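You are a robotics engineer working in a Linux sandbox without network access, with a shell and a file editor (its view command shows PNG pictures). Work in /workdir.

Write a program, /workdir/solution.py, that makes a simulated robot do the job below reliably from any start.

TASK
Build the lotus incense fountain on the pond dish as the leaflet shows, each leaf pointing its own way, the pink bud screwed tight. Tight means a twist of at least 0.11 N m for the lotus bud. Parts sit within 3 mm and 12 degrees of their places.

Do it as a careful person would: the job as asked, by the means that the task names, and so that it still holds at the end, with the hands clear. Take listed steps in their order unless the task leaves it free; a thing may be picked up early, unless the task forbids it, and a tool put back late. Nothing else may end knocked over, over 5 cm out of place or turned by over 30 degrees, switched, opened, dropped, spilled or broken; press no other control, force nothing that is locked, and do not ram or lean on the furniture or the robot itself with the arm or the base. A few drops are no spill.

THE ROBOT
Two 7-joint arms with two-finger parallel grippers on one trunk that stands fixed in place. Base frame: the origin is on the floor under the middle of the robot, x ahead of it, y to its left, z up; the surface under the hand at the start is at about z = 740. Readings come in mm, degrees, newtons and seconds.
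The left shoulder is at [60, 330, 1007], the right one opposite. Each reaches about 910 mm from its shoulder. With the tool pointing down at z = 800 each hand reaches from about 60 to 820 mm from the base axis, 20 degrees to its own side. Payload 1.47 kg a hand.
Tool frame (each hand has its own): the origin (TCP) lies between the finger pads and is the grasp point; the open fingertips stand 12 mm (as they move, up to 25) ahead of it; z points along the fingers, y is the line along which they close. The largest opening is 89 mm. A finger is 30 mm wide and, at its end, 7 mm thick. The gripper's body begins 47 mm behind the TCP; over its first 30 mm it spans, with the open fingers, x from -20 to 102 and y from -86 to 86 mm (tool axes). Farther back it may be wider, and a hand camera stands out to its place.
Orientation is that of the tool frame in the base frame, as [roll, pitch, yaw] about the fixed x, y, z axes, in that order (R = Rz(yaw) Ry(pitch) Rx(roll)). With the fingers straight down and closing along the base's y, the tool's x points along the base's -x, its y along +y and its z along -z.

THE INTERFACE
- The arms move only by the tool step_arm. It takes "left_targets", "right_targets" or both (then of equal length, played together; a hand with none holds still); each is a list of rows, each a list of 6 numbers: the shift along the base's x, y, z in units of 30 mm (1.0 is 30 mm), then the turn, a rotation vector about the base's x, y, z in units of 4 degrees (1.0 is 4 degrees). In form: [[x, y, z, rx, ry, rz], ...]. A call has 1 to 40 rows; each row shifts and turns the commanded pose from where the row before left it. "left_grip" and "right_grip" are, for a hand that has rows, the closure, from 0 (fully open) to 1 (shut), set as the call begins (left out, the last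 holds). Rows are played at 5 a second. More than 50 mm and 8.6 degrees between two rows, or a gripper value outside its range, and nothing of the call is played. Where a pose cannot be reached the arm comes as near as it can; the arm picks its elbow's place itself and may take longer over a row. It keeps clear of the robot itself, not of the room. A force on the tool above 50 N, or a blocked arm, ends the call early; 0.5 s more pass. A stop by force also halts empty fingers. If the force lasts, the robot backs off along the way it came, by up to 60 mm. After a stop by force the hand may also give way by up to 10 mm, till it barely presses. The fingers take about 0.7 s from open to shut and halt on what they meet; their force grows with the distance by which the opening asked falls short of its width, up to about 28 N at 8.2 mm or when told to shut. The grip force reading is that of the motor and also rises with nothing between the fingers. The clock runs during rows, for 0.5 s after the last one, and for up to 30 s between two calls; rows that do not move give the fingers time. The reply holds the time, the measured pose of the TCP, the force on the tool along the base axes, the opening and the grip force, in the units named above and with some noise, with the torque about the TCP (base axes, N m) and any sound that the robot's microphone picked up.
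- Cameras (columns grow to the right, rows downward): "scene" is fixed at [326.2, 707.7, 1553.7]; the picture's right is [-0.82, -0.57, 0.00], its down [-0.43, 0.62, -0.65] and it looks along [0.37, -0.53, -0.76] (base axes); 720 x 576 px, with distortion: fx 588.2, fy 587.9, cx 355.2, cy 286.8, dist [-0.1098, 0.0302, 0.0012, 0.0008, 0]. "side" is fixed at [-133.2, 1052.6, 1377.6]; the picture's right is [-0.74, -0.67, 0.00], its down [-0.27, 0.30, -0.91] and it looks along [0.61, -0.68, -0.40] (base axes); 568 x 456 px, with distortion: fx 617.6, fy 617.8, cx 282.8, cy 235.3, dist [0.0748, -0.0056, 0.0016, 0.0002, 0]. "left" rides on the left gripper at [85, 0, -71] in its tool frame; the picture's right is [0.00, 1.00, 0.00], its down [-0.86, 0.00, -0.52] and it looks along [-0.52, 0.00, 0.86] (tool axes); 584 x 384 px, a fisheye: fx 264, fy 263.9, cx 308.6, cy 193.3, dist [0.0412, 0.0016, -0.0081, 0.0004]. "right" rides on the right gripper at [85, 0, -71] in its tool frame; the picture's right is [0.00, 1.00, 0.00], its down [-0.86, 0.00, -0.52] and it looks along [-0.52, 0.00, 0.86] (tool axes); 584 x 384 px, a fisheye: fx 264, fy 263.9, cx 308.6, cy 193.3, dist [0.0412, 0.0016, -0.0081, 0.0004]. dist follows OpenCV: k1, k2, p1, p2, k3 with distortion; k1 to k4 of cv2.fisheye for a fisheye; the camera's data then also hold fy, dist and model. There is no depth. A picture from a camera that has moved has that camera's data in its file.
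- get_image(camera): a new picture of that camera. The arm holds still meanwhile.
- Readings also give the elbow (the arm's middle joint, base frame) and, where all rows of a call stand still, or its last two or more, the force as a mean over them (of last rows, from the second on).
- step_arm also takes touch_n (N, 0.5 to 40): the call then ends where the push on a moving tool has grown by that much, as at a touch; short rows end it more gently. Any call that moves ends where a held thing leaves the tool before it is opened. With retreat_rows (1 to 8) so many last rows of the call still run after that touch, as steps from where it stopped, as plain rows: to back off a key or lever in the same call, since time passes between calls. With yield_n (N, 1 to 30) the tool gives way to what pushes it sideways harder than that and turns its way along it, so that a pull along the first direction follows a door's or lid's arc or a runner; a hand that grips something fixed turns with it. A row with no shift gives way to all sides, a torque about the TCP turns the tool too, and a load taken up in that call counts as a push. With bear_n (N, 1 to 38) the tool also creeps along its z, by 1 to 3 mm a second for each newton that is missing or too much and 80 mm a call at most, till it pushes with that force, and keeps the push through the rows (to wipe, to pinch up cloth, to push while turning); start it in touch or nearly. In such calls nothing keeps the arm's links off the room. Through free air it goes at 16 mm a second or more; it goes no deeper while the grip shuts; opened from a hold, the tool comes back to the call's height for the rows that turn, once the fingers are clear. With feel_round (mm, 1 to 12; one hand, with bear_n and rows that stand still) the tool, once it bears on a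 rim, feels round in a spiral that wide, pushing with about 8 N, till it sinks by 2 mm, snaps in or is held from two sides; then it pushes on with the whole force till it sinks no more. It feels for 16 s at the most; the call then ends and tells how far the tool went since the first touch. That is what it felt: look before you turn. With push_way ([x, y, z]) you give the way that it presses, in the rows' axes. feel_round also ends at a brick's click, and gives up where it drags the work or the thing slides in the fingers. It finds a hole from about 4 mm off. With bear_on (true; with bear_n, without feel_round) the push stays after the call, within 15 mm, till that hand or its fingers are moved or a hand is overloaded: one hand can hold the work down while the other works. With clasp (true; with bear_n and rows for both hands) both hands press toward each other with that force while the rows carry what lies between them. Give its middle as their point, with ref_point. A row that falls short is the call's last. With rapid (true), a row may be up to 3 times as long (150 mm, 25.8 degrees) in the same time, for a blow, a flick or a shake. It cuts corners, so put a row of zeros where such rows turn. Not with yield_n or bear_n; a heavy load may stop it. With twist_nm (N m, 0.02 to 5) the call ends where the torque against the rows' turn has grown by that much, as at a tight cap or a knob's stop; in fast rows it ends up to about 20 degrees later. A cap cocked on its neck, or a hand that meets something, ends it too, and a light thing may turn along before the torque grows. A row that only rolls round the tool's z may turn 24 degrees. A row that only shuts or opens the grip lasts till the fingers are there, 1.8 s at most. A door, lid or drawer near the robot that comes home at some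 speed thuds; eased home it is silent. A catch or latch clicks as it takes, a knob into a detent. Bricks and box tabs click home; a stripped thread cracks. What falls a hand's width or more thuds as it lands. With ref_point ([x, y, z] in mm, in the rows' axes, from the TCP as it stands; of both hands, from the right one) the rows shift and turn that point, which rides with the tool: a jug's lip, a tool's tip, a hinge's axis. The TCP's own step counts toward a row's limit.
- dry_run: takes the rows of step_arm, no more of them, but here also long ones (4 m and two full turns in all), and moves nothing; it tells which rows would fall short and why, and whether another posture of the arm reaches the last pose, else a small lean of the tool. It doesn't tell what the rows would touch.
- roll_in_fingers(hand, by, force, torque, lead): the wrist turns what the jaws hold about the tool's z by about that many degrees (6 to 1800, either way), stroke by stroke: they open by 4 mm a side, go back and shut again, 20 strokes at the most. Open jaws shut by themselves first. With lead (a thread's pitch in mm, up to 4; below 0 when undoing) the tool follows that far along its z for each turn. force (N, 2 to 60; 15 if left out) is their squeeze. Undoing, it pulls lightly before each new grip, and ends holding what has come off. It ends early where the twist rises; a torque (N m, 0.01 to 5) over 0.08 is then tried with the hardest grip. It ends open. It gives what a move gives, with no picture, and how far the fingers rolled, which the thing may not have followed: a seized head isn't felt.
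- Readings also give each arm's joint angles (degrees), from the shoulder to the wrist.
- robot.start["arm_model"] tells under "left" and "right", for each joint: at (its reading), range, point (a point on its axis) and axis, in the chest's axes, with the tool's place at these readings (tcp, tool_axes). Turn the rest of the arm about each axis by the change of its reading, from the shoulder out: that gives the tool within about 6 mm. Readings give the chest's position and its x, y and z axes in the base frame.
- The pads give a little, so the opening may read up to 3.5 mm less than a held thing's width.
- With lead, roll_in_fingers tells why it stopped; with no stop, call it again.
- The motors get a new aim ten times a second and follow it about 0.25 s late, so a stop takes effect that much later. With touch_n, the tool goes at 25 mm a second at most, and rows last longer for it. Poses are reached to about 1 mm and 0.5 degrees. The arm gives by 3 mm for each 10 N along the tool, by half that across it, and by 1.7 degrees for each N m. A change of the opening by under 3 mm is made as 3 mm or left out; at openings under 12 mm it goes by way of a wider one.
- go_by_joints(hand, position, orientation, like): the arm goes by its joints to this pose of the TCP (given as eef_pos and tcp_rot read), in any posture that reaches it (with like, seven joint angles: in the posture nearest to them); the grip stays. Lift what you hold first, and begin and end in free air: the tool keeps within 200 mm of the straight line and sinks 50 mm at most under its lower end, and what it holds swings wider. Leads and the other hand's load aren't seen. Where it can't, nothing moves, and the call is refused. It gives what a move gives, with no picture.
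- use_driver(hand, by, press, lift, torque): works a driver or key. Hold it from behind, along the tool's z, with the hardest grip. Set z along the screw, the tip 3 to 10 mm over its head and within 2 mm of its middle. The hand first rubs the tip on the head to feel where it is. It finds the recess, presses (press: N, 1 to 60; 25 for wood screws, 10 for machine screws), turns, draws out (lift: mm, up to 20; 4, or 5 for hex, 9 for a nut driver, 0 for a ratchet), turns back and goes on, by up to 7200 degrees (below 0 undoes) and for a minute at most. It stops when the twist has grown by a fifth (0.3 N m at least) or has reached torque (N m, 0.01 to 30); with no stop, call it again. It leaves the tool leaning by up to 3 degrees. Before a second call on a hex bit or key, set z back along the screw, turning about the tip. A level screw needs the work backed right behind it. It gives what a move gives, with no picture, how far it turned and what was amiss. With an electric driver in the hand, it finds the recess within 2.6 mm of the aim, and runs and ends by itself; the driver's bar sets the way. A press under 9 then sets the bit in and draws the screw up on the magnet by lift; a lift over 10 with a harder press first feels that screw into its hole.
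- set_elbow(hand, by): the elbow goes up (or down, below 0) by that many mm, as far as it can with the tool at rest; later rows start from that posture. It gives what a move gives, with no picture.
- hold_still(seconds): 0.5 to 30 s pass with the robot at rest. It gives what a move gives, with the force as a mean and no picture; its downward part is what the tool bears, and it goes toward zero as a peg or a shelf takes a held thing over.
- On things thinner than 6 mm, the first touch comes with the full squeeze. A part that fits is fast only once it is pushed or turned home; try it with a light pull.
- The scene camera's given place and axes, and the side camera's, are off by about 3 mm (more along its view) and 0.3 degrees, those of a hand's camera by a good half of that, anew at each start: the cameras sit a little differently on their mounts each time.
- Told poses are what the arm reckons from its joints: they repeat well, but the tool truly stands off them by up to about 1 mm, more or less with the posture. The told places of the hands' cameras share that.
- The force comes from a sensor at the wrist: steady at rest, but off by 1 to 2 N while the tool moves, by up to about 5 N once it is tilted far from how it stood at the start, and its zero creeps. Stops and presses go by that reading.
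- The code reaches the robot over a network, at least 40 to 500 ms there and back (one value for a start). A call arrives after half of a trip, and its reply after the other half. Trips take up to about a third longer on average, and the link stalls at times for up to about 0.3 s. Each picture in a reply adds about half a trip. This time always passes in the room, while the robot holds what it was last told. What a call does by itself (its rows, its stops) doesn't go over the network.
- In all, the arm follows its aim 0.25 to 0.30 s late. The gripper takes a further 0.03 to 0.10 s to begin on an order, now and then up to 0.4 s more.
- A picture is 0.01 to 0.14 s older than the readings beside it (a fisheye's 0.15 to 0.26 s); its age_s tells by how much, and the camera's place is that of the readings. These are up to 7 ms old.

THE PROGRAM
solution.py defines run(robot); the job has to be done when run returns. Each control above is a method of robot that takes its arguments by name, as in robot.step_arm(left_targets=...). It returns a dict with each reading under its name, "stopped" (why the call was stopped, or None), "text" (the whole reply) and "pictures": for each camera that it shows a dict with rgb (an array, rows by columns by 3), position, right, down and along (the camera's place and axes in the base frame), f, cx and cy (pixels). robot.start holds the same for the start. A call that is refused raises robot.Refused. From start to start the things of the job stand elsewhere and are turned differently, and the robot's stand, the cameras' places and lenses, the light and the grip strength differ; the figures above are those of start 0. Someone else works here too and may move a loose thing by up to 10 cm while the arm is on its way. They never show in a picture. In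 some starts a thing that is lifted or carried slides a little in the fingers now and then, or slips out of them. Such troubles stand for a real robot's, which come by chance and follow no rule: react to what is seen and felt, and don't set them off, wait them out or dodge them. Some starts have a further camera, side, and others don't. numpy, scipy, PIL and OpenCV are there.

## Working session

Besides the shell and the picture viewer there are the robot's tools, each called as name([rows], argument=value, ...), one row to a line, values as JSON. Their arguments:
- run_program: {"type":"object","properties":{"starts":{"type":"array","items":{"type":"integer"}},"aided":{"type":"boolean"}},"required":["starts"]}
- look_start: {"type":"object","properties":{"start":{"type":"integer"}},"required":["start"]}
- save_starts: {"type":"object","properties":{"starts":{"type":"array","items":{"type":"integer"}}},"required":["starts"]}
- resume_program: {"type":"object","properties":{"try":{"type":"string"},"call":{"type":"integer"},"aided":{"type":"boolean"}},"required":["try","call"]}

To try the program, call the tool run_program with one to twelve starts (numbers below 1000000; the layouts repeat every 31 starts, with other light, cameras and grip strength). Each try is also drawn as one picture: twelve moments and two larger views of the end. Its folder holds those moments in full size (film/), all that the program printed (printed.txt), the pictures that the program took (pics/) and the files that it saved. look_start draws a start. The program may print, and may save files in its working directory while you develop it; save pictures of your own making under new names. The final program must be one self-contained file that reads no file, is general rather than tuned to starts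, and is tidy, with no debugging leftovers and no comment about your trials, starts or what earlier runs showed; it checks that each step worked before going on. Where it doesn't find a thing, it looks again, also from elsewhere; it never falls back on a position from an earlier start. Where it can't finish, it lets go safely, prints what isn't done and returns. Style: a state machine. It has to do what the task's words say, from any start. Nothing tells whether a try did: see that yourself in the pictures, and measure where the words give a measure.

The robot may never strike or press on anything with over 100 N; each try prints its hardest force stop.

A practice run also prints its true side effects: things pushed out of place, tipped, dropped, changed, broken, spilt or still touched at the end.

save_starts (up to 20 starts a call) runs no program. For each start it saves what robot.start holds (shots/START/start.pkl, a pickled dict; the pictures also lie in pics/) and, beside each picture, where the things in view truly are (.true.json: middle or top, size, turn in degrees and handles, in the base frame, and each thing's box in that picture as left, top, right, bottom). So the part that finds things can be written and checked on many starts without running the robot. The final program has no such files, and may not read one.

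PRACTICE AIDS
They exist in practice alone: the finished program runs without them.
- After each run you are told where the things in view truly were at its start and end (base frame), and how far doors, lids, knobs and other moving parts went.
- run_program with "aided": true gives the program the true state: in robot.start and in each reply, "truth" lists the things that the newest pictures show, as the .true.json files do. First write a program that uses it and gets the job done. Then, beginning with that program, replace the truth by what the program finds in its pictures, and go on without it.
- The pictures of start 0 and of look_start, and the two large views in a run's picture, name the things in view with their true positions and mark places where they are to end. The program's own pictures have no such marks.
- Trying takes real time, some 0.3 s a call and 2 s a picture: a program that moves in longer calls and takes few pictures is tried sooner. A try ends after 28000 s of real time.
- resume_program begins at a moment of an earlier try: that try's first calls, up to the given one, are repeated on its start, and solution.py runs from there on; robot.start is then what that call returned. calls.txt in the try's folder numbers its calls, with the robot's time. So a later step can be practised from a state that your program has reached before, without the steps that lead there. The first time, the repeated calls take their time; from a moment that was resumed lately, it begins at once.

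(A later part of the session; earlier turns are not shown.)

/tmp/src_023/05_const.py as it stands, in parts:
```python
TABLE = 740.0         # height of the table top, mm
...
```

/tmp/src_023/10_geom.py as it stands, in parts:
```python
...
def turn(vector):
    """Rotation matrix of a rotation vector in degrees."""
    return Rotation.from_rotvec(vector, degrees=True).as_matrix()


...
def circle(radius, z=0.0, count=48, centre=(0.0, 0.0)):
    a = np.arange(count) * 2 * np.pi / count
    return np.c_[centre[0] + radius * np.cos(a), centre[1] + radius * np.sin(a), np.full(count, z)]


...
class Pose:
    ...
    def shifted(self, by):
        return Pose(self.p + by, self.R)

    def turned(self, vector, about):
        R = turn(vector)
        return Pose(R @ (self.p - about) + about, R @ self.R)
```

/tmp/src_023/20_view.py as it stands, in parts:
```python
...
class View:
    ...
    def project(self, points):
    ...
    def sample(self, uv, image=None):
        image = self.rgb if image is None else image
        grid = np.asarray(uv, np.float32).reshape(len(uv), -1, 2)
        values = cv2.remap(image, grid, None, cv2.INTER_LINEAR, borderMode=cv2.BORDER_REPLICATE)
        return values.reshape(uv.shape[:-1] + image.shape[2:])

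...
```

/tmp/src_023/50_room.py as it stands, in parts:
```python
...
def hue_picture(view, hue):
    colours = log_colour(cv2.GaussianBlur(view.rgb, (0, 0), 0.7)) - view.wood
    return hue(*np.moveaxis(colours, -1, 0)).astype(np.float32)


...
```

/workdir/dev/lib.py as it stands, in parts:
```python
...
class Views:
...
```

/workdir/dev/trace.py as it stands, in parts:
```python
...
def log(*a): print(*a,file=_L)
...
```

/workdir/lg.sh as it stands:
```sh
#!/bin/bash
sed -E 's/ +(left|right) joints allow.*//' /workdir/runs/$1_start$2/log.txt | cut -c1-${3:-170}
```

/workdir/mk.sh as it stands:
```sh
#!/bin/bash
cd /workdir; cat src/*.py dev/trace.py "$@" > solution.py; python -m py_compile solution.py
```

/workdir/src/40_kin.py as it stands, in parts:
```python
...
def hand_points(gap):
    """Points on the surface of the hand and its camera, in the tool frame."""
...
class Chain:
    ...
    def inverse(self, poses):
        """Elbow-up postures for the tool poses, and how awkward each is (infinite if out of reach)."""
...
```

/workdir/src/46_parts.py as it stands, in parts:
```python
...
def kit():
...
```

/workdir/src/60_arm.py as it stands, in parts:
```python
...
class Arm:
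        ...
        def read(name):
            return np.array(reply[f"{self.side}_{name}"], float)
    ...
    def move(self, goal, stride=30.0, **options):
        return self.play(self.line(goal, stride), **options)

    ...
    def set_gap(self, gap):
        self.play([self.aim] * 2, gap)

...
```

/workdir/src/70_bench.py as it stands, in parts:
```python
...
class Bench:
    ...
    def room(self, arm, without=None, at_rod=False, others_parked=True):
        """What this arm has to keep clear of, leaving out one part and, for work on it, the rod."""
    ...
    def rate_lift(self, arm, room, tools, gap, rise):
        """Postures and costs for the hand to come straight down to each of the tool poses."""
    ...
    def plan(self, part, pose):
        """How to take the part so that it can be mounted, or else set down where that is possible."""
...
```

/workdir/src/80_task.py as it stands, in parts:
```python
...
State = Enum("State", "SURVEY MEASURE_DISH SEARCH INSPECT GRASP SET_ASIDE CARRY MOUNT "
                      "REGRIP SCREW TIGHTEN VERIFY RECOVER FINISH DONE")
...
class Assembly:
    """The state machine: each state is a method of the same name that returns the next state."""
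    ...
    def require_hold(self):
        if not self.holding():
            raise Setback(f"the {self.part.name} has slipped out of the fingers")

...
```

```bash
cd /workdir && ./lg.sh 025 34 170 | head -32 | grep -v "step . targets=[12] p"; ./lg.sh 025 34 170 | grep -A14 "^== TIGHTEN"; cat > dev/x4.py <<'E'

RESUME=('/workdir/runs/024_start34',331)
Assembly.regrip=lambda A:State.DONE
E
./mk.sh dev/x4.py
```

```text
== CARRY bud (after call 327, cpu 1)
   #328 t833 go_b l p [599.9, -102.0, 1060.2] F [-0.6, 0.6, -0.3] T [-0.03, -0.08, 0.09] gap 28.9 q [ 21  41   3  56  47  82 -93] 
   #329 t835 go_b l p [615.4, -114.6, 964.3] F [-0.7, 0.3, -0.4] T [-0.01, -0.1, 0.09] gap 28.9 q [  24   48    0   59   52   76 -101] 
  fit fit_from [2] x [-0.04  1.56  6.88 -0.18] sup 0.97 [ 609.23 -132.12  941.25] yaw -111.1 tilt 7.2
  fit fit_from [2] x [0.54 0.   0.   0.  ] sup 0.39 [ 609.18 -130.63  942.72] yaw -110.9 tilt 0.4
  SLIDE [ 0.    0.   -1.56] [-0.14  0.    0.12]
== MOUNT bud (after call 330, cpu 1)
   #331 t838 step l targets=2 touch_n=6 p [615.5, -114.7, 953.5] F [-0.9, 0.5, -0.2] T [-0.01, -0.13, 0.11] gap 28.9 
   #332 t840 step l targets=4 p [615.8, -114.6, 942.9] F [-0.8, 0.3, -0.2] T [0.02, -0.11, 0.1] gap 28.9 
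   #333 t843 step l targets=9 touch_n=2.5 p [616.2, -113.5, 936.7] F [-0.6, 0.6, -0.6] T [-0.04, -0.1, 0.1] gap 28.9 q [  24   49    0   62   52   73 -104] STOP in row 9 
  lower to 10.0 stopped at 12.2
   #336 t847 step l targets=6 touch_n=2.5 p [616.2, -113.7, 934.2] F [-0.5, 0.7, -0.1] T [0.0, -0.09, 0.08] gap 28.9 
   #337 t849 step l targets=11 touch_n=3 p [616.1, -113.2, 930.2] F [-0.8, 0.7, -0.3] T [-0.02, -0.12, 0.12] gap 28.9 q [  24   49    0   62   52   72 -104] STOP in row 5
  lower to -1.0 stopped at 5.7
   #338 t850 step l targets=2 grip=0.54 p [616.1, -113.2, 930.6] F [-0.67, 0.53, 0.07] T [-0.03, -0.12, 0.12] gap 40.8 
   #339 t852 step l targets=3 p [616.0, -113.4, 963.7] F [-0.8, 0.5, -0.3] T [-0.05, -0.09, 0.11] gap 40.8 
   #340 t854 step l targets=2 grip=0.0 p [616.0, -113.4, 963.7] F [-0.69, 0.51, -0.13] T [-0.06, -0.09, 0.1] gap 88.4 
== REGRIP bud (after call 340, cpu 1)
   #341 t856 go_b l p [616.3, -113.4, 989.6] F [-0.7, 0.3, -0.2] T [-0.03, -0.09, 0.09] gap 88.4 q [ 23  47   1  57  50  77 -98] 
   #342 t861 go_b l p [390.5, 320.1, 1049.9] F [-0.3, 0.1, -0.2] T [-0.01, -0.08, -0.01] gap 88.4 q [  0 -29   2 130   1  78 135] 
   #343 t863 step r targets=2 grip=0.54 p [389.9, -320.3, 1049.9] F [0.37, 0.74, -0.27] T [-0.1, 0.07, 0.0] gap 40.8 
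   #344 t866 go_b r p [610.3, -130.2, 1060.5] F [0.3, 0.6, 0.1] T [-0.08, 0.06, 0.0] gap 40.8 q [19 22  0 71  0 85 30] 
   #345 t868 go_b r p [610.0, -130.5, 974.5] F [0.2, 0.5, -0.4] T [-0.07, 0.02, 0.01] gap 40.8 q [19 22  0 86  0 71 31] 
   #346 t871 step r targets=13 touch_n=5 p [610.4, -130.4, 922.9] F [0.4, 0.9, -0.2] T [-0.11, 0.07, 0.0] gap 40.8 
== SCREW bud (after call 346, cpu 2)
   #348 t874 step r targets=2 grip=0.81 p [610.5, -130.1, 923.0] F [0.89, 1.27, -0.04] T [-0.06, 0.08, 0.0] gap 27.9 
   #349 t877 step r targets=13 twist_nm=0.1 p [610.2, -130.3, 922.7] F [-0.2, 0.8, -0.1] T [-0.12, 0.03, -0.01] gap 27.9 
   #350 t879 step r targets=2 grip=0.57 p [610.2, -130.3, 922.7] F [0.12, 0.83, -0.25] T [-0.1, 0.02, 0.0] gap 37.6 
== SCREW bud (after call 350, cpu 2)
== TIGHTEN bud (after call 446, cpu 3)
   #447 t1112 step r targets=5 p [610.0, -129.8, 923.1] F [0.4, 0.5, -0.8] T [-0.05, 0.07, 0.01] gap 38.0 
   #448 t1114 step r targets=2 grip=0.81 p [610.0, -130.1, 923.0] F [0.14, -0.27, -0.64] T [-0.09, 0.12, 0.01] gap 28.3 
   #449 t1115 step r targets=1 p [610.0, -130.1, 923.0] F [0.9, 0.1, -0.6] T [-0.12, 0.13, 0.11] gap 28.3 
   #450 t1116 step r targets=1 p [610.0, -130.1, 923.0] F [0.8, 0.4, -0.6] T [-0.11, 0.08, 0.13] gap 28.3 
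   #451 t1117 step r targets=1 p [610.0, -130.1, 923.0] F [0.9, 0.4, -0.7] T [-0.07, 0.14, 0.14] gap 28.3 
   #452 t1118 step r targets=1 p [610.0, -130.1, 923.0] F [0.6, 0.4, -1.0] T [-0.04, 0.11, 0.18] gap 28.3 
   #453 t1119 step r targets=1 p [610.0, -130.1, 923.0] F [0.8, 0.9, -0.6] T [-0.08, 0.13, 0.17] gap 28.3 
   #454 t1121 step r targets=2 grip=0.57 p [610.0, -130.1, 923.0] F [0.6, 0.73, -0.81] T [-0.09, 0.1, 0.01] gap 38.0 
   #455 t1122 step r targets=2 grip=0.54 p [610.0, -130.1, 923.0] F [0.58, 0.68, -0.86] T [-0.06, 0.09, 0.0] gap 41.2 
   #456 t1124 step r targets=5 p [610.2, -130.3, 975.1] F [0.7, 0.7, -0.9] T [-0.07, 0.11, 0.0] gap 41.2 
   #457 t1126 step r targets=2 grip=0.0 p [610.2, -130.3, 974.9] F [0.73, 0.59, -0.82] T [-0.06, 0.11, 0.0] gap 88.8 
== VERIFY bud (after call 457, cpu 3)
   #458 t1127 go_b r p [610.0, -130.3, 990.1] F [0.9, 0.6, -0.9] T [-0.06, 0.15, 0.01] gap 88.8 q [19 22  0 84  0 73 40] 
   #459 t1131 go_b r p [573.0, -129.3, 1017.0] F [-0.4, 0.5, -1.2] T [-0.01, -0.17, -0.04] gap 88.8 q [  15   -6    6  131  -51   19 -113] 
```

resume_program(try="024_start34", call=331)

```text
start 34: the program ran to its end; ended at 976 s after 64 calls; force stops 0; side effects: none; picture: runs/026_start34/film.png
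truly, at the start (base frame, mm): pond frog middle [588.0, -309.0, 762.0], turned -35.0 degrees; red bead middle [404.0, -216.0, 748.0], turned -67.0 degrees; green lotus leaf middle [430.0, 14.0, 753.0], turned 62.0 degrees; black bead middle [637.0, 30.0, 748.0], turned -90.0 degrees; yellow lotus leaf middle [695.0, -424.0, 753.0], turned -136.0 degrees; blue bead middle [530.0, -4.0, 748.0], turned 23.0 degrees; white lotus leaf middle [589.0, 283.0, 753.0], turned 81.0 degrees; lotus bud middle [550.0, 66.0, 754.0], turned -141.0 degrees; pond dish middle [610.0, -130.0, 828.0], turned -90.0 degrees; leaflet middle [835.0, -110.0, 873.0], turned -89.0 degrees
truly, at the end (base frame, mm): pond frog middle [564.0, -159.0, 778.0], turned -91.0 degrees; red bead middle [610.0, -129.0, 779.0], turned 117.0 degrees; green lotus leaf middle [610.0, -98.0, 800.0], turned 90.0 degrees; black bead middle [610.0, -129.0, 823.0], turned -66.0 degrees; yellow lotus leaf middle [637.0, -130.0, 844.0], turned 0.0 degrees; blue bead middle [610.0, -129.0, 867.0], turned 48.0 degrees; white lotus leaf middle [610.0, -152.0, 888.0], turned -90.0 degrees; lotus bud middle [610.0, -130.0, 927.0], turned 74.0 degrees; pond dish middle [610.0, -130.0, 828.0], turned -90.0 degrees; leaflet middle [835.0, -110.0, 873.0], turned -89.0 degrees
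```

```bash
cd /workdir && cat > dev/x5.py <<'E'

_done=set();_g=Assembly.grasp;_rng=np.random.default_rng(int(time.time()*1000)%100000)
def _grasp(A):
    part=A.part
    if part.name in _done or A.plan.stopover is not None: return _g(A)
    grip=A.plan.grip
    for tip in _rng.permutation([-22,-14,10,14,22]):
        tool=grip.tool.turned(grip.tool.R[:,1]*-tip,grip.centre)
        low=(A.pose@tool)(hand_points(grip.width+18))[:,2].min()-TABLE
        tool=A.pose.inverse@(A.pose@tool).shifted(Z*max(0,2.5-low))
        if low>0 and np.isfinite(A.bench.rate_lift(A.plan.arm,A.bench.room(A.plan.arm,part),[A.pose@tool],grip.width+18,70)[1][0]): break
    else: return _g(A)
    _done.add(part.name);log('INJECT tip',tip,'raise',max(0,2.5-low));print('inject',part.name,tip)
    A.plan=A.plan._replace(grip=grip._replace(tool=tool))
    try: return _g(A)
    finally:
        A.plan=A.plan._replace(grip=grip)
        if A.hold is not None: A.hold=grip.tool.inverse
Assembly.grasp=_grasp
Assembly.regrip=lambda A:State.DONE
E
./mk.sh dev/x5.py
```

```text
(no output)
```

run_program(starts=[0,11,20,24], aided=true)

```text
start 0: the program ran to its end; ended at 1018 s after 495 calls; force stops 0; side effects: none; picture: runs/027_start0/film.png
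truly, at the start (base frame, mm): pond frog middle [656.0, -139.0, 762.0], turned -107.0 degrees; red bead middle [570.0, -193.0, 748.0], turned 84.0 degrees; green lotus leaf middle [625.0, 250.0, 753.0], turned -91.0 degrees; black bead middle [560.0, 371.0, 748.0], turned -82.0 degrees; yellow lotus leaf middle [498.0, -87.0, 753.0], turned 162.0 degrees; blue bead middle [530.0, 40.0, 748.0], turned -171.0 degrees; white lotus leaf middle [793.0, 433.0, 753.0], turned -120.0 degrees; lotus bud middle [530.0, 448.0, 754.0], turned 1.0 degrees; pond dish middle [660.0, 70.0, 828.0], turned -90.0 degrees
truly, at the end (base frame, mm): pond frog middle [613.0, 40.0, 778.0], turned -90.0 degrees; red bead middle [660.0, 70.0, 779.0], turned 12.0 degrees; green lotus leaf middle [661.0, 103.0, 800.0], turned 89.0 degrees; black bead middle [660.0, 70.0, 823.0], turned -139.0 degrees; yellow lotus leaf middle [687.0, 70.0, 844.0], turned 0.0 degrees; blue bead middle [661.0, 70.0, 867.0], turned -166.0 degrees; white lotus leaf middle [660.0, 48.0, 888.0], turned -90.0 degrees; lotus bud middle [660.0, 70.0, 927.0], turned 69.0 degrees; pond dish middle [660.0, 70.0, 828.0], turned -90.0 degrees; leaflet middle [920.0, 57.0, 873.0], turned -89.0 degrees
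inject frog -14
CARRY: the hand cannot get there with this grip
The frog is in its place.
inject red bead -14
CARRY: the red bead has slid too far in the fingers
The red bead is in its place.
inject green leaf 10
The green leaf is in its place.
inject black bead -14
CARRY: the black bead has slid too far in the fingers
The black bead is in its place.
inject yellow leaf -14
The yellow leaf is in its place.
inject blue bead -14
The blue bead is in its place.
inject white leaf -22
The white leaf is in its place.
inject bud -22

start 11: the program ran to its end; ended at 1234 s after 541 calls; force stops 0; side effects: none; picture: runs/027_start11/film.png
truly, at the start (base frame, mm): pond frog middle [566.0, -173.0, 762.0], turned 12.0 degrees; red bead middle [699.0, -219.0, 748.0], turned -11.0 degrees; green lotus leaf middle [623.0, 255.0, 753.0], turned 127.0 degrees; black bead middle [487.0, 78.0, 748.0], turned -65.0 degrees; yellow lotus leaf middle [606.0, -356.0, 753.0], turned 49.0 degrees; blue bead middle [688.0, -153.0, 748.0], turned -30.0 degrees; white lotus leaf middle [757.0, 266.0, 753.0], turned 102.0 degrees; lotus bud middle [480.0, 264.0, 754.0], turned 9.0 degrees; mould collar middle [760.0, 540.0, 754.0], turned -90.0 degrees; pond dish middle [710.0, 20.0, 828.0], turned -90.0 degrees; blue hoop middle [645.0, 645.0, 746.0], turned -90.0 degrees
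truly, at the end (base frame, mm): pond frog middle [663.0, -11.0, 778.0], turned -92.0 degrees; red bead middle [710.0, 21.0, 779.0], turned -52.0 degrees; green lotus leaf middle [710.0, 53.0, 800.0], turned 90.0 degrees; black bead middle [710.0, 20.0, 823.0], turned -106.0 degrees; yellow lotus leaf middle [737.0, 21.0, 844.0], turned 0.0 degrees; blue bead middle [710.0, 21.0, 867.0], turned 1.0 degrees; white lotus leaf middle [710.0, -2.0, 889.0], turned -90.0 degrees; lotus bud middle [710.0, 20.0, 927.0], turned 90.0 degrees; pond dish middle [710.0, 20.0, 828.0], turned -90.0 degrees; leaflet middle [984.0, 20.0, 873.0], turned -90.0 degrees
inject frog 14
The frog is in its place.
inject red bead -14
CARRY: the red bead has slid too far in the fingers
The red bead is in its place.
inject green leaf -14
CARRY: the green leaf has slid too far in the fingers
The green leaf is in its place.
inject black bead -22
CARRY: the black bead has slid too far in the fingers
The black bead is in its place.
inject yellow leaf -14
GRASP: the yellow leaf has moved
The yellow leaf is in its place.
inject blue bead -14
The blue bead is in its place.
inject white leaf 10
GRASP: the white leaf has moved
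The white leaf is in its place.
inject bud -22

start 20: the program ran to its end; ended at 1120 s after 549 calls; force stops 0; side effects: none; picture: runs/027_start20/film.png
truly, at the start (base frame, mm): pond frog middle [399.0, -33.0, 762.0], turned -144.0 degrees; red bead middle [394.0, -169.0, 748.0], turned 131.0 degrees; green lotus leaf middle [690.0, 205.0, 753.0], turned 118.0 degrees; black bead middle [459.0, -30.0, 748.0], turned -49.0 degrees; yellow lotus leaf middle [443.0, -367.0, 753.0], turned 103.0 degrees; blue bead middle [740.0, 8.0, 748.0], turned -71.0 degrees; white lotus leaf middle [466.0, 135.0, 753.0], turned 92.0 degrees; lotus bud middle [618.0, 67.0, 754.0], turned 50.0 degrees; pond dish middle [610.0, -80.0, 828.0], turned -90.0 degrees; mould collar middle [660.0, 440.0, 754.0], turned -90.0 degrees
truly, at the end (base frame, mm): pond frog middle [564.0, -110.0, 778.0], turned -89.0 degrees; green lotus leaf middle [610.0, -48.0, 800.0], turned 90.0 degrees; black bead middle [610.0, -80.0, 823.0], turned -20.0 degrees; yellow lotus leaf middle [637.0, -80.0, 844.0], turned 0.0 degrees; blue bead middle [610.0, -80.0, 867.0], turned -104.0 degrees; white lotus leaf middle [610.0, -102.0, 888.0], turned -90.0 degrees; lotus bud middle [610.0, -80.0, 927.0], turned -69.0 degrees; pond dish middle [610.0, -80.0, 828.0], turned -90.0 degrees; leaflet middle [877.0, -61.0, 873.0], turned -88.0 degrees; blue hoop middle [545.0, 545.0, 746.0], turned -90.0 degrees; mould collar middle [660.0, 440.0, 754.0], turned -90.0 degrees
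inject frog -22
CARRY: the hand cannot get there with this grip
The frog is in its place.
inject red bead 10
The red bead is in its place.
inject green leaf -14
CARRY: the green leaf has slid too far in the fingers
The green leaf is in its place.
inject black bead -14
CARRY: the black bead has slid too far in the fingers
The black bead is in its place.
inject yellow leaf -22
CARRY: the yellow leaf has slid too far in the fingers
The yellow leaf is in its place.
inject blue bead -14
The blue bead is in its place.
inject white leaf -22
The white leaf is in its place.
inject bud 22

start 24: the program ran to its end; ended at 1153 s after 558 calls; force stops 0; side effects: none; picture: runs/027_start24/film.png
truly, at the start (base frame, mm): pond frog middle [724.0, -39.0, 762.0], turned -101.0 degrees; red bead middle [572.0, -159.0, 748.0], turned 125.0 degrees; green lotus leaf middle [578.0, 308.0, 753.0], turned 90.0 degrees; black bead middle [691.0, 411.0, 748.0], turned 19.0 degrees; yellow lotus leaf middle [446.0, -74.0, 753.0], turned 71.0 degrees; blue bead middle [731.0, 226.0, 748.0], turned -16.0 degrees; white lotus leaf middle [704.0, 331.0, 753.0], turned -180.0 degrees; lotus bud middle [560.0, 514.0, 754.0], turned 59.0 degrees; pond dish middle [610.0, 120.0, 828.0], turned -90.0 degrees
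truly, at the end (base frame, mm): pond frog middle [565.0, 91.0, 778.0], turned -90.0 degrees; red bead middle [611.0, 120.0, 779.0], turned 172.0 degrees; green lotus leaf middle [609.0, 152.0, 800.0], turned 91.0 degrees; black bead middle [610.0, 121.0, 823.0], turned 10.0 degrees; yellow lotus leaf middle [637.0, 121.0, 844.0], turned 1.0 degrees; blue bead middle [610.0, 121.0, 867.0], turned -16.0 degrees; white lotus leaf middle [611.0, 98.0, 888.0], turned -87.0 degrees; lotus bud middle [610.0, 120.0, 927.0], turned 68.0 degrees; pond dish middle [610.0, 120.0, 828.0], turned -90.0 degrees; leaflet middle [870.0, 132.0, 873.0], turned -88.0 degrees
inject frog 14
CARRY: the hand cannot get there with this grip
The frog is in its place.
inject red bead -14
CARRY: the red bead has slid too far in the fingers
The red bead is in its place.
inject green leaf -22
CARRY: the green leaf has slid too far in the fingers
The green leaf is in its place.
inject black bead -14
CARRY: the black bead has slid too far in the fingers
The black bead is in its place.
inject yellow leaf -14
The yellow leaf is in its place.
inject blue bead -22
GRASP: the blue bead has moved
The blue bead is in its place.
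inject white leaf 10
The white leaf is in its place.
inject bud 22
```

```bash
cd /workdir && cp -r src /tmp/src_027 && cat > dev/x6.py <<'E'

_done=set();_m=Assembly.mount;_c=Assembly.carry;_rng=np.random.default_rng(int(time.time()*1000)%100000)
_kind={p.name:_rng.choice(['drop','drop','shift','none']) for p in kit()}
def _mount(A):
    part=A.part
    if part.name in _done or _kind[part.name]!='drop': return _m(A)
    _done.add(part.name);arm=A.arm
    d=turn(Z*_rng.uniform(0,360))@X*_rng.uniform(15,50)
    arm.move(arm.aim.shifted(d));A.hover=arm.aim
    arm.set_gap(50);arm.set_gap(3);log('DROPPED',d);print('test drop',part.name);A.require_hold()
def _carry(A):
    part=A.part
    if part.name not in _done and _kind[part.name]=='shift':
        _done.add(part.name);d=turn(Z*_rng.uniform(0,360))@X*_rng.uniform(25,70)
        A.bench.dish=A.bench.dish.shifted(d);log('SHIFTED',d);print('test shift',part.name,d)
    return _c(A)
Assembly.mount=_mount;Assembly.carry=_carry
Assembly.regrip=lambda A:State.DONE
E
./mk.sh dev/x6.py
```

```text
(no output)
```

run_program(starts=[1,4,8,21,22,25], aided=true)

```text
start 1: the program ran to its end; ended at 625 s after 283 calls; force stops 0; side effects: none; picture: runs/028_start1/film.png
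truly, at the start (base frame, mm): pond frog middle [446.0, -192.0, 762.0], turned -81.0 degrees; red bead middle [699.0, -350.0, 748.0], turned -130.0 degrees; green lotus leaf middle [505.0, 148.0, 753.0], turned -96.0 degrees; black bead middle [720.0, 342.0, 748.0], turned -125.0 degrees; yellow lotus leaf middle [601.0, -239.0, 753.0], turned 64.0 degrees; blue bead middle [728.0, -201.0, 748.0], turned 40.0 degrees; white lotus leaf middle [654.0, 221.0, 753.0], turned 159.0 degrees; lotus bud middle [800.0, 269.0, 754.0], turned 94.0 degrees; pond dish middle [610.0, -30.0, 828.0], turned -90.0 degrees
truly, at the end (base frame, mm): pond frog middle [564.0, -59.0, 778.0], turned -89.0 degrees; red bead middle [602.0, 26.0, 768.0], turned -154.0 degrees; green lotus leaf middle [505.0, 148.0, 753.0], turned -96.0 degrees; black bead middle [720.0, 342.0, 748.0], turned -125.0 degrees; yellow lotus leaf middle [601.0, -239.0, 753.0], turned 64.0 degrees; blue bead middle [728.0, -201.0, 748.0], turned 40.0 degrees; white lotus leaf middle [654.0, 221.0, 753.0], turned 159.0 degrees; lotus bud middle [800.0, 269.0, 754.0], turned 94.0 degrees; mould collar middle [660.0, 490.0, 754.0], turned -90.0 degrees; blue hoop middle [545.0, 595.0, 746.0], turned -90.0 degrees
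The frog is in its place.
test drop red bead
MOUNT: the red bead has slipped out of the fingers
INSPECT: no hand can take the red bead where it lies
INSPECT: no hand can take the red bead where it lies
INSPECT: no hand can take the red bead where it lies
INSPECT: no hand can take the red bead where it lies
INSPECT: no hand can take the red bead where it lies
INSPECT: no hand can take the red bead where it lies
INSPECT: no hand can take the red bead where it lies
INSPECT: no hand can take the red bead where it lies
INSPECT: no hand can take the red bead where it lies
Not done: the red bead is not in its place.
Not done: the green leaf is not in its place.
Not done: the black bead is not in its place.
Not done: the yellow leaf is not in its place.
Not done: the blue bead is not in its place.
Not done: the white leaf is not in its place.
Not done: the bud is not screwed tight.

start 4: the program ran to its end; ended at 1106 s after 515 calls; force stops 0; side effects: none; picture: runs/028_start4/film.png
truly, at the start (base frame, mm): pond frog middle [636.0, -175.0, 762.0], turned -67.0 degrees; red bead middle [490.0, -124.0, 748.0], turned 162.0 degrees; green lotus leaf middle [605.0, 348.0, 753.0], turned 85.0 degrees; black bead middle [664.0, 206.0, 748.0], turned 106.0 degrees; yellow lotus leaf middle [379.0, -24.0, 753.0], turned 117.0 degrees; blue bead middle [477.0, 5.0, 748.0], turned 59.0 degrees; white lotus leaf middle [560.0, 211.0, 753.0], turned -140.0 degrees; lotus bud middle [389.0, 339.0, 754.0], turned 43.0 degrees; pond dish middle [610.0, 20.0, 828.0], turned -90.0 degrees
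truly, at the end (base frame, mm): pond frog middle [565.0, -9.0, 778.0], turned -91.0 degrees; red bead middle [610.0, 20.0, 778.0], turned -159.0 degrees; green lotus leaf middle [517.0, 193.0, 747.0], turned 144.0 degrees; black bead middle [664.0, 206.0, 748.0], turned 106.0 degrees; yellow lotus leaf middle [379.0, -24.0, 753.0], turned 117.0 degrees; blue bead middle [477.0, 5.0, 748.0], turned 59.0 degrees; white lotus leaf middle [562.0, 215.0, 754.0], turned -143.0 degrees; lotus bud middle [389.0, 339.0, 754.0], turned 43.0 degrees
The frog is in its place.
test shift red bead [-36.54  14.32   0.  ]
MOUNT: the red bead does not go down
The red bead is in its place.
test drop green leaf
MOUNT: the green leaf has slipped out of the fingers
INSPECT: the green leaf is not where it was sighted
INSPECT: the green leaf is not where it was sighted
INSPECT: the green leaf is not where it was sighted
INSPECT: the green leaf is not where it was sighted
INSPECT: the green leaf is not where it was sighted
INSPECT: the green leaf is not where it was sighted
INSPECT: the green leaf is not where it was sighted
INSPECT: the green leaf is not where it was sighted
INSPECT: the green leaf is not where it was sighted
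Not done: the green leaf is not in its place.
Not done: the black bead is not in its place.
Not done: the yellow leaf is not in its place.
Not done: the blue bead is not in its place.
Not done: the white leaf is not in its place.
Not done: the bud is not screwed tight.

start 8: the program ran to its end; ended at 1248 s after 567 calls; force stops 0; side effects: none; picture: runs/028_start8/film.png
truly, at the start (base frame, mm): pond frog middle [414.0, -177.0, 762.0], turned 157.0 degrees; red bead middle [634.0, -151.0, 748.0], turned -14.0 degrees; green lotus leaf middle [620.0, 265.0, 753.0], turned 130.0 degrees; black bead middle [622.0, 421.0, 748.0], turned 87.0 degrees; yellow lotus leaf middle [451.0, -71.0, 753.0], turned 101.0 degrees; blue bead middle [854.0, -147.0, 748.0], turned 47.0 degrees; white lotus leaf middle [443.0, 217.0, 753.0], turned 82.0 degrees; lotus bud middle [535.0, 381.0, 754.0], turned 67.0 degrees; pond dish middle [610.0, 70.0, 828.0], turned -90.0 degrees
truly, at the end (base frame, mm): pond frog middle [564.0, 40.0, 778.0], turned -95.0 degrees; red bead middle [610.0, 69.0, 778.0], turned -94.0 degrees; green lotus leaf middle [636.0, 130.0, 780.0], turned 100.0 degrees; black bead middle [622.0, 421.0, 748.0], turned 87.0 degrees; yellow lotus leaf middle [451.0, -71.0, 753.0], turned 101.0 degrees; blue bead middle [854.0, -147.0, 748.0], turned 47.0 degrees; white lotus leaf middle [443.0, 217.0, 753.0], turned 82.0 degrees; lotus bud middle [535.0, 381.0, 754.0], turned 67.0 degrees; pond dish middle [610.0, 70.0, 828.0], turned -90.0 degrees
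test shift frog [-31.53  35.1    0.  ]
MOUNT: the frog does not go down
The frog is in its place.
The red bead is in its place.
test drop green leaf
MOUNT: the green leaf has slipped out of the fingers
INSPECT: the green leaf is not where it was sighted
INSPECT: the green leaf is not where it was sighted
INSPECT: the green leaf is not where it was sighted
INSPECT: the green leaf is not where it was sighted
INSPECT: the green leaf is not where it was sighted
INSPECT: the green leaf is not where it was sighted
INSPECT: the green leaf is not where it was sighted
INSPECT: the green leaf is not where it was sighted
INSPECT: the green leaf is not where it was sighted
Not done: the green leaf is not in its place.
Not done: the black bead is not in its place.
Not done: the yellow leaf is not in its place.
Not done: the blue bead is not in its place.
Not done: the white leaf is not in its place.
Not done: the bud is not screwed tight.

start 21: the program ran to its end; ended at 641 s after 297 calls; force stops 0; side effects: none; picture: runs/028_start21/film.png
truly, at the start (base frame, mm): pond frog middle [510.0, -11.0, 762.0], turned 10.0 degrees; red bead middle [762.0, -337.0, 748.0], turned 114.0 degrees; green lotus leaf middle [509.0, 200.0, 753.0], turned -17.0 degrees; black bead middle [828.0, 186.0, 748.0], turned 78.0 degrees; yellow lotus leaf middle [666.0, -335.0, 753.0], turned -44.0 degrees; blue bead middle [428.0, -57.0, 748.0], turned 38.0 degrees; white lotus leaf middle [672.0, 169.0, 753.0], turned 174.0 degrees; lotus bud middle [660.0, 274.0, 754.0], turned 156.0 degrees; pond dish middle [660.0, -30.0, 828.0], turned -90.0 degrees; blue hoop middle [595.0, 595.0, 746.0], turned -90.0 degrees; mould foot middle [640.0, 790.0, 756.0],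 turned -90.0 degrees; leaflet middle [925.0, -72.0, 873.0], turned -92.0 degrees
truly, at the end (base frame, mm): pond frog middle [638.0, -44.0, 783.0], turned -99.0 degrees; red bead middle [762.0, -337.0, 748.0], turned 114.0 degrees; green lotus leaf middle [509.0, 200.0, 753.0], turned -17.0 degrees; black bead middle [828.0, 186.0, 748.0], turned 78.0 degrees; yellow lotus leaf middle [666.0, -335.0, 753.0], turned -44.0 degrees; blue bead middle [428.0, -57.0, 748.0], turned 38.0 degrees; white lotus leaf middle [614.0, 123.0, 754.0], turned -176.0 degrees; lotus bud middle [660.0, 274.0, 754.0], turned 156.0 degrees
test drop frog
MOUNT: the frog has slipped out of the fingers
INSPECT: the frog is not where it was sighted
INSPECT: the frog is not where it was sighted
INSPECT: the frog is not where it was sighted
INSPECT: the frog is not where it was sighted
INSPECT: the frog is not where it was sighted
INSPECT: the frog is not where it was sighted
INSPECT: the frog is not where it was sighted
INSPECT: the frog is not where it was sighted
INSPECT: the frog is not where it was sighted
Not done: the frog is not in its place.
Not done: the red bead is not in its place.
Not done: the green leaf is not in its place.
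Not done: the black bead is not in its place.
Not done: the yellow leaf is not in its place.
Not done: the blue bead is not in its place.
Not done: the white leaf is not in its place.
Not done: the bud is not screwed tight.

start 22: the program ran to its end; ended at 677 s after 306 calls; force stops 0; side effects: none; picture: runs/028_start22/film.png
truly, at the start (base frame, mm): pond frog middle [731.0, -254.0, 762.0], turned -98.0 degrees; red bead middle [513.0, -326.0, 748.0], turned -15.0 degrees; green lotus leaf middle [769.0, 273.0, 753.0], turned 56.0 degrees; black bead middle [653.0, 197.0, 748.0], turned -55.0 degrees; yellow lotus leaf middle [797.0, -373.0, 753.0], turned -45.0 degrees; blue bead middle [581.0, -263.0, 748.0], turned 3.0 degrees; white lotus leaf middle [531.0, 174.0, 753.0], turned -152.0 degrees; lotus bud middle [481.0, 13.0, 754.0], turned -20.0 degrees; pond dish middle [660.0, -80.0, 828.0], turned -90.0 degrees
truly, at the end (base frame, mm): pond frog middle [646.0, -45.0, 773.0], turned 161.0 degrees; red bead middle [513.0, -326.0, 748.0], turned -15.0 degrees; green lotus leaf middle [769.0, 273.0, 753.0], turned 56.0 degrees; black bead middle [653.0, 197.0, 748.0], turned -55.0 degrees; yellow lotus leaf middle [797.0, -373.0, 753.0], turned -45.0 degrees; blue bead middle [581.0, -263.0, 748.0], turned 3.0 degrees; white lotus leaf middle [531.0, 174.0, 753.0], turned -152.0 degrees; lotus bud middle [481.0, 13.0, 754.0], turned -20.0 degrees; blue hoop middle [595.0, 545.0, 746.0], turned -90.0 degrees
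test drop frog
MOUNT: the frog has slipped out of the fingers
INSPECT: the frog is not where it was sighted
INSPECT: the frog is not where it was sighted
INSPECT: the frog is not where it was sighted
INSPECT: the frog is not where it was sighted
INSPECT: the frog is not where it was sighted
INSPECT: the frog is not where it was sighted
INSPECT: the frog is not where it was sighted
INSPECT: the frog is not where it was sighted
INSPECT: the frog is not where it was sighted
Not done: the frog is not in its place.
Not done: the red bead is not in its place.
Not done: the green leaf is not in its place.
Not done: the black bead is not in its place.
Not done: the yellow leaf is not in its place.
Not done: the blue bead is not in its place.
Not done: the white leaf is not in its place.
Not done: the bud is not screwed tight.

start 25: the program ran to its end; ended at 1522 s after 633 calls; force stops 0; side effects: none; picture: runs/028_start25/film.png
truly, at the start (base frame, mm): pond frog middle [613.0, -97.0, 762.0], turned -69.0 degrees; red bead middle [573.0, -151.0, 748.0], turned -97.0 degrees; green lotus leaf middle [484.0, 285.0, 753.0], turned -53.0 degrees; black bead middle [632.0, 452.0, 748.0], turned -89.0 degrees; yellow lotus leaf middle [428.0, 41.0, 753.0], turned -169.0 degrees; blue bead middle [703.0, -110.0, 748.0], turned 143.0 degrees; white lotus leaf middle [669.0, 289.0, 753.0], turned 146.0 degrees; lotus bud middle [601.0, 372.0, 754.0], turned 4.0 degrees; pond dish middle [610.0, 70.0, 828.0], turned -90.0 degrees; mould collar middle [660.0, 590.0, 754.0], turned -90.0 degrees; blue hoop middle [545.0, 695.0, 746.0], turned -90.0 degrees
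truly, at the end (base frame, mm): pond frog middle [565.0, 40.0, 778.0], turned -89.0 degrees; red bead middle [609.0, 70.0, 778.0], turned -35.0 degrees; green lotus leaf middle [737.0, 166.0, 754.0], turned 137.0 degrees; black bead middle [632.0, 452.0, 748.0], turned -89.0 degrees; yellow lotus leaf middle [428.0, 41.0, 753.0], turned -169.0 degrees; blue bead middle [703.0, -110.0, 748.0], turned 143.0 degrees; white lotus leaf middle [669.0, 289.0, 753.0], turned 146.0 degrees; lotus bud middle [601.0, 372.0, 754.0], turned 4.0 degrees; pond dish middle [610.0, 70.0, 828.0], turned -90.0 degrees
test shift frog [-24.93 -23.17   0.  ]
MOUNT: the frog does not go down
The frog is in its place.
The red bead is in its place.
test drop green leaf
MOUNT: the green leaf has slipped out of the fingers
INSPECT: the green leaf is not where it was sighted
INSPECT: the green leaf is not where it was sighted
INSPECT: the green leaf is not where it was sighted
SEARCH: the green leaf is not in sight
INSPECT: the green leaf is not where it was sighted
INSPECT: the green leaf is not where it was sighted
INSPECT: the green leaf is not where it was sighted
INSPECT: the green leaf is not where it was sighted
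INSPECT: the green leaf is not where it was sighted
Not done: the green leaf is not in its place.
Not done: the black bead is not in its place.
Not done: the yellow leaf is not in its place.
Not done: the blue bead is not in its place.
Not done: the white leaf is not in its place.
Not done: the bud is not screwed tight.
```

```bash
cd /workdir && grep -H -E "slipped|slid too" runs/*/printed.txt | grep -v -E "runs/02[1278]_" ; echo; ls -d runs/0{1,2}*_start* | wc -l; for f in $(grep -l "slipped" runs/*/log.txt | grep -v -E "runs/02[1278]_"); do echo $f; grep -B3 "SETBACK.*slipped" $f | sed -E 's/ +(left|right) joints allow.*//' | cut -c1-230; done
```

```text
runs/017_start24/printed.txt:GRASP: the yellow leaf has slipped out of the fingers
runs/019_start6/printed.txt:GRASP: the green leaf has slipped out of the fingers
runs/020_start17/printed.txt:GRASP: the frog has slipped out of the fingers
runs/020_start19/printed.txt:GRASP: the green leaf has slipped out of the fingers
runs/023_start27/printed.txt:GRASP: the yellow leaf has slipped out of the fingers
runs/023_start27/printed.txt:GRASP: the yellow leaf has slipped out of the fingers
runs/024_start34/printed.txt:CARRY: the bud has slid too far in the fingers
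runs/024_start35/printed.txt:GRASP: the green leaf has slipped out of the fingers
runs/024_start51/printed.txt:CARRY: the red bead has slid too far in the fingers

72
runs/017_start24/log.txt
   #186 truth right [447.0, -74.0, 754.0] 72.0 0 [740.0, 767.0]
  fit fit_hold [71] x [ 0.63  0.2  -1.29  0.1   0.55] sup 0.80 [439.3  -99.98 740.96] yaw 71.5 tilt 0.2
   #187 t394 step r targets=6 p [441.8, -102.5, 848.9] F [-0.5, 0.4, -0.5] T [-0.02, -0.03, -0.01] gap 7.8 q [ 15  20   0 113  31  72  38] STOP in row 6 (right hand): the held thing left the tool
  SETBACK the yellow leaf has slipped out of the fingers
runs/019_start6/log.txt
   #131 truth left [401.0, 25.0, 754.0] -93.0 0 [740.0, 767.0]
  fit fit_hold [56] x [-0.43 -0.11  0.55  0.78] sup 0.77 [402.48  57.36 741.13] yaw -92.6 tilt 0.5
   #132 t280 step l targets=6 p [406.7, 58.1, 830.7] F [-0.9, -0.9, 0.9] T [0.15, -0.19, -0.05] gap 9.6 q [ 26  26   0 107  25  77  29] STOP in row 5 (left hand): the held thing left the tool
  SETBACK the green leaf has slipped out of the fingers
runs/020_start17/log.txt
  fit follow_part [24, 25, 26] x [-0.25 -0.14  0.6  -0.15] sup 0.69 [ 705.58 -255.14  740.96] yaw 69.3 tilt 0.0
   #49 t113 step r targets=2 grip=0.77 p [706.0, -256.2, 780.6] F [-0.32, -0.33, 0.22] T [0.03, 0.01, 0.02] gap 33.6 
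   #50 t115 step r targets=6 p [705.8, -255.7, 850.8] F [-0.1, -0.1, -0.1] T [0.01, 0.0, 0.02] gap 20.9 q [ 11  37   0  85 -21  53 -95] STOP in row 6 (right hand): the held thing left the tool
  SETBACK the frog has slipped out of the fingers
runs/020_start19/log.txt
   #112 t236 step l targets=1 p [571.0, 186.0, 780.1] F [0.1, 0.1, -0.2] T [0.0, 0.01, 0.02] gap 38.4 
   #113 t237 step l targets=2 grip=0.9 p [570.8, 186.0, 779.9] F [-0.01, 0.25, -0.02] T [-0.02, -0.02, 0.0] gap 20.9 
   #114 t239 step l targets=6 p [571.0, 186.5, 832.2] F [0.0, 0.3, 0.1] T [-0.06, 0.02, -0.01] gap 8.4 q [ 24  17   0 125 -64  36 -63] STOP in row 5 (left hand): the held thing left the tool
  SETBACK the green leaf has slipped out of the fingers
runs/023_start27/log.txt
  fit follow_part [70, 71, 72] x [-0.16  0.05  0.1  -0.14] sup 0.94 [ 763.84 -282.96  740.35] yaw 173.2 tilt 0.0
   #204 t488 step r targets=2 grip=0.9 p [762.7, -278.7, 779.6] F [0.54, -0.37, -0.04] T [0.04, 0.01, -0.02] gap 20.8 
   #205 t490 step r targets=6 p [762.2, -278.4, 831.8] F [0.5, -0.5, -0.2] T [0.05, 0.06, -0.06] gap 9.2 q [ 14  52   0  67 -44  61 -76] STOP in row 5 (right hand): the held thing left the tool
  SETBACK the yellow leaf has slipped out of the fingers
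--
  fit follow_part [82, 83] x [ 0.23  0.22  0.4  -0.23] sup 0.93 [463.98  53.09 738.92] yaw 0.1 tilt 0.0
   #239 t565 step l targets=2 grip=0.9 p [464.4, 57.5, 777.0] F [-0.35, -0.32, -0.35] T [0.01, -0.02, 0.01] gap 20.8 
   #240 t567 step l targets=6 p [464.2, 57.4, 822.1] F [-0.2, -0.4, -0.7] T [0.02, -0.05, 0.02] gap 7.6 q [ 21  15   0 129  59  44  55] STOP in row 4 (left hand): the held thing left the tool
  SETBACK the yellow leaf has slipped out of the fingers
runs/024_start35/log.txt
  fit follow_part [44, 45, 46] x [ 0.07 -0.04  0.14  0.1 ] sup 0.94 [602.31 315.52 740.41] yaw 84.9 tilt 0.0
   #117 t272 step l targets=2 grip=0.9 p [605.8, 319.3, 779.4] F [0.72, 0.07, 0.05] T [-0.03, 0.06, -0.05] gap 20.8 
   #118 t274 step l targets=6 p [605.9, 319.7, 849.2] F [0.8, 0.3, -0.7] T [-0.09, 0.13, -0.05] gap 8.7 q [-9 44  0 75 25 89 37] STOP in row 6 (left hand): the held thing left the tool
  SETBACK the green leaf has slipped out of the fingers
```

```bash
cd /workdir && ./lg.sh 028 21 150 | awk '/DROPPED/{p=1} p' | grep -v -E "truth|fit measure" | awk '{print}' | grep -E "go_b|recogn|SETBACK" | awk '{ if ($0 ~ /go_b/) {split($0,a,"[][]"); split(a[2],p,","); if (p[3]+0<830) print} else print}' | head -70
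```

```text
  recognise [46] frog sup 0.28 [674.84 263.73 756.37] yaw -118.4 tilt 90.0
   #107 t235 go_b l p [637.5, 273.7, 826.6] F [-0.1, -0.1, -0.1] T [0.0, -0.01, -0.01] gap 88.7 q [  6  30   0 100   0  50 -69] 
  recognise [48] frog sup 0.37 [673.18 259.71 756.37] yaw 53.0 tilt 90.0
   #111 t246 go_b l p [639.0, 286.0, 827.3] F [0.0, 0.2, 0.0] T [-0.03, 0.0, -0.01] gap 88.7 q [  3  30   1 100   0  49  49] 
  recognise [49] frog sup 0.15 [681.49 298.45 756.45] yaw -63.9 tilt 90.0
  SETBACK the frog is not where it was sighted
   #128 t282 go_b l p [603.9, 314.8, 826.0] F [0.0, 0.0, -0.1] T [-0.02, 0.01, 0.0] gap 88.7 q [  1  24   0 109   0  46 -13] 
   #132 t288 go_b l p [638.7, 263.7, 826.5] F [0.1, 0.0, -0.2] T [0.0, 0.02, 0.0] gap 88.7 q [   5   30    1   99   -1   50 -127] 
  recognise [58] frog sup 0.24 [679.66 282.29 756.5 ] yaw -73.3 tilt 90.0
   #134 t298 go_b l p [639.2, 266.3, 826.4] F [0.1, -0.2, 0.1] T [0.03, 0.02, 0.0] gap 88.7 q [  7  30  -1  99   0  50 125] 
  SETBACK the frog is not where it was sighted
  recognise [67] frog sup 0.21 [823.18 175.6  756.48] yaw 123.6 tilt 90.0
  recognise [68] frog sup 0.19 [824.63 194.88 756.53] yaw -140.8 tilt 90.0
  SETBACK the frog is not where it was sighted
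  recognise [76] frog sup 0.28 [449.46 -71.15 756.03] yaw -90.9 tilt 90.0
   #182 t413 go_b r p [439.1, -74.2, 826.5] F [-0.5, -0.2, 0.3] T [0.02, -0.08, 0.0] gap 88.7 q [ 33   9   0 130   0  39   4] 
  recognise [77] frog sup 0.24 [448.8  -46.18 756.39] yaw 101.8 tilt 90.0
  SETBACK the frog is not where it was sighted
   #199 t449 go_b l p [634.0, 289.8, 826.3] F [0.0, -0.2, 0.3] T [0.03, 0.01, 0.0] gap 88.7 q [  2  29   1 101   0  49  34] 
  recognise [85] frog sup 0.35 [679.24 274.8  756.62] yaw -98.1 tilt 90.0
   #203 t461 go_b l p [646.3, 277.2, 826.8] F [0.2, -0.2, -0.1] T [0.02, 0.02, -0.02] gap 88.7 q [  4  31   1  97   0  50 -84] 
  SETBACK the frog is not where it was sighted
   #222 t492 go_b l p [592.7, 312.6, 825.7] F [0.4, -0.2, 0.0] T [0.03, 0.05, 0.0] gap 88.7 q [  1  15   0 127  -2  21   3] 
  SETBACK the frog is not where it was sighted
  recognise [103] frog sup 0.22 [440.48 -79.5  756.18] yaw -2.1 tilt 90.0
  recognise [104] frog sup 0.16 [422.16 -72.47 756.4 ] yaw -2.4 tilt 90.0
  SETBACK the frog is not where it was sighted
   #269 t588 go_b r p [442.3, -41.6, 826.8] F [0.0, -0.9, -0.1] T [0.15, 0.0, -0.01] gap 88.7 q [ 38  13  -1 125   0  41 141] 
  SETBACK the frog is not where it was sighted
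   #290 t627 go_b l p [632.7, 292.1, 827.2] F [0.2, 0.3, 0.2] T [-0.05, 0.02, -0.01] gap 88.7 q [  4  29   0 101   0  49  93] 
  recognise [121] frog sup 0.24 [659.84 253.01 756.51] yaw 12.0 tilt 90.0
   #292 t634 go_b l p [646.9, 289.7, 827.4] F [0.0, 0.0, 0.2] T [-0.01, 0.01, -0.01] gap 88.7 q [  3  31   0  97   0  51 -11] 
  SETBACK the frog is not where it was sighted
```

```bash
cd /workdir && cat > dev/t21.py <<'E'
exec(open('/workdir/dev/lib.py').read())
V=Views('028',21);last=None
for i in range(len(V)):
    v=V[i]
    if v.fisheye or v.rgb.shape[0]!=576: continue
    w=hue_picture(v,white)
    print(i,[round(float(v.sample(v.project(circle(18,748,24,c)),w).mean()),2) for c in((672,169),(614,123))],end=' | ')
E
python dev/t21.py; echo; ./lg.sh 028 21 130 | grep -E "^==|recogn|DROPPED" | head -24; ./mk.sh
```

```text
4 [1.0, 0.0] | 10 [1.0, 0.0] | 22 [1.0, 0.0] | 30 [1.0, 0.0] | 44 [1.0, 0.0] | 54 [1.0, 0.0] | 64 [1.0, 0.0] | 73 [1.0, 0.0] | 82 [1.0, 0.0] | 91 [1.0, 0.0] | 99 [0.0, 1.0] | 109 [0.0, 1.0] | 118 [0.0, 1.0] | 
== SURVEY frog (after call 0, cpu 0)
== MEASURE_DISH frog (after call 7, cpu 7)
== SEARCH frog (after call 36, cpu 17)
== INSPECT frog (after call 41, cpu 23)
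  recognise [24] frog sup 0.69 [509.61 -10.58 739.57] yaw -80.5 tilt 0.0
== GRASP frog (after call 43, cpu 26)
== CARRY frog (after call 53, cpu 26)
DROPPED [22.83 14.15  0.  ]
== RECOVER frog (after call 58, cpu 27)
== MEASURE_DISH frog (after call 61, cpu 27)
== VERIFY frog (after call 91, cpu 37)
== SEARCH frog (after call 98, cpu 38)
== INSPECT frog (after call 104, cpu 43)
  recognise [46] frog sup 0.28 [674.84 263.73 756.37] yaw -118.4 tilt 90.0
  recognise [48] frog sup 0.37 [673.18 259.71 756.37] yaw 53.0 tilt 90.0
  recognise [49] frog sup 0.15 [681.49 298.45 756.45] yaw -63.9 tilt 90.0
== RECOVER frog (after call 112, cpu 54)
== VERIFY frog (after call 115, cpu 54)
== SEARCH frog (after call 121, cpu 55)
== INSPECT frog (after call 127, cpu 61)
  recognise [58] frog sup 0.24 [679.66 282.29 756.5 ] yaw -73.3 tilt 90.0
== RECOVER frog (after call 135, cpu 66)
== VERIFY frog (after call 138, cpu 66)
== SEARCH frog (after call 145, cpu 66)
```

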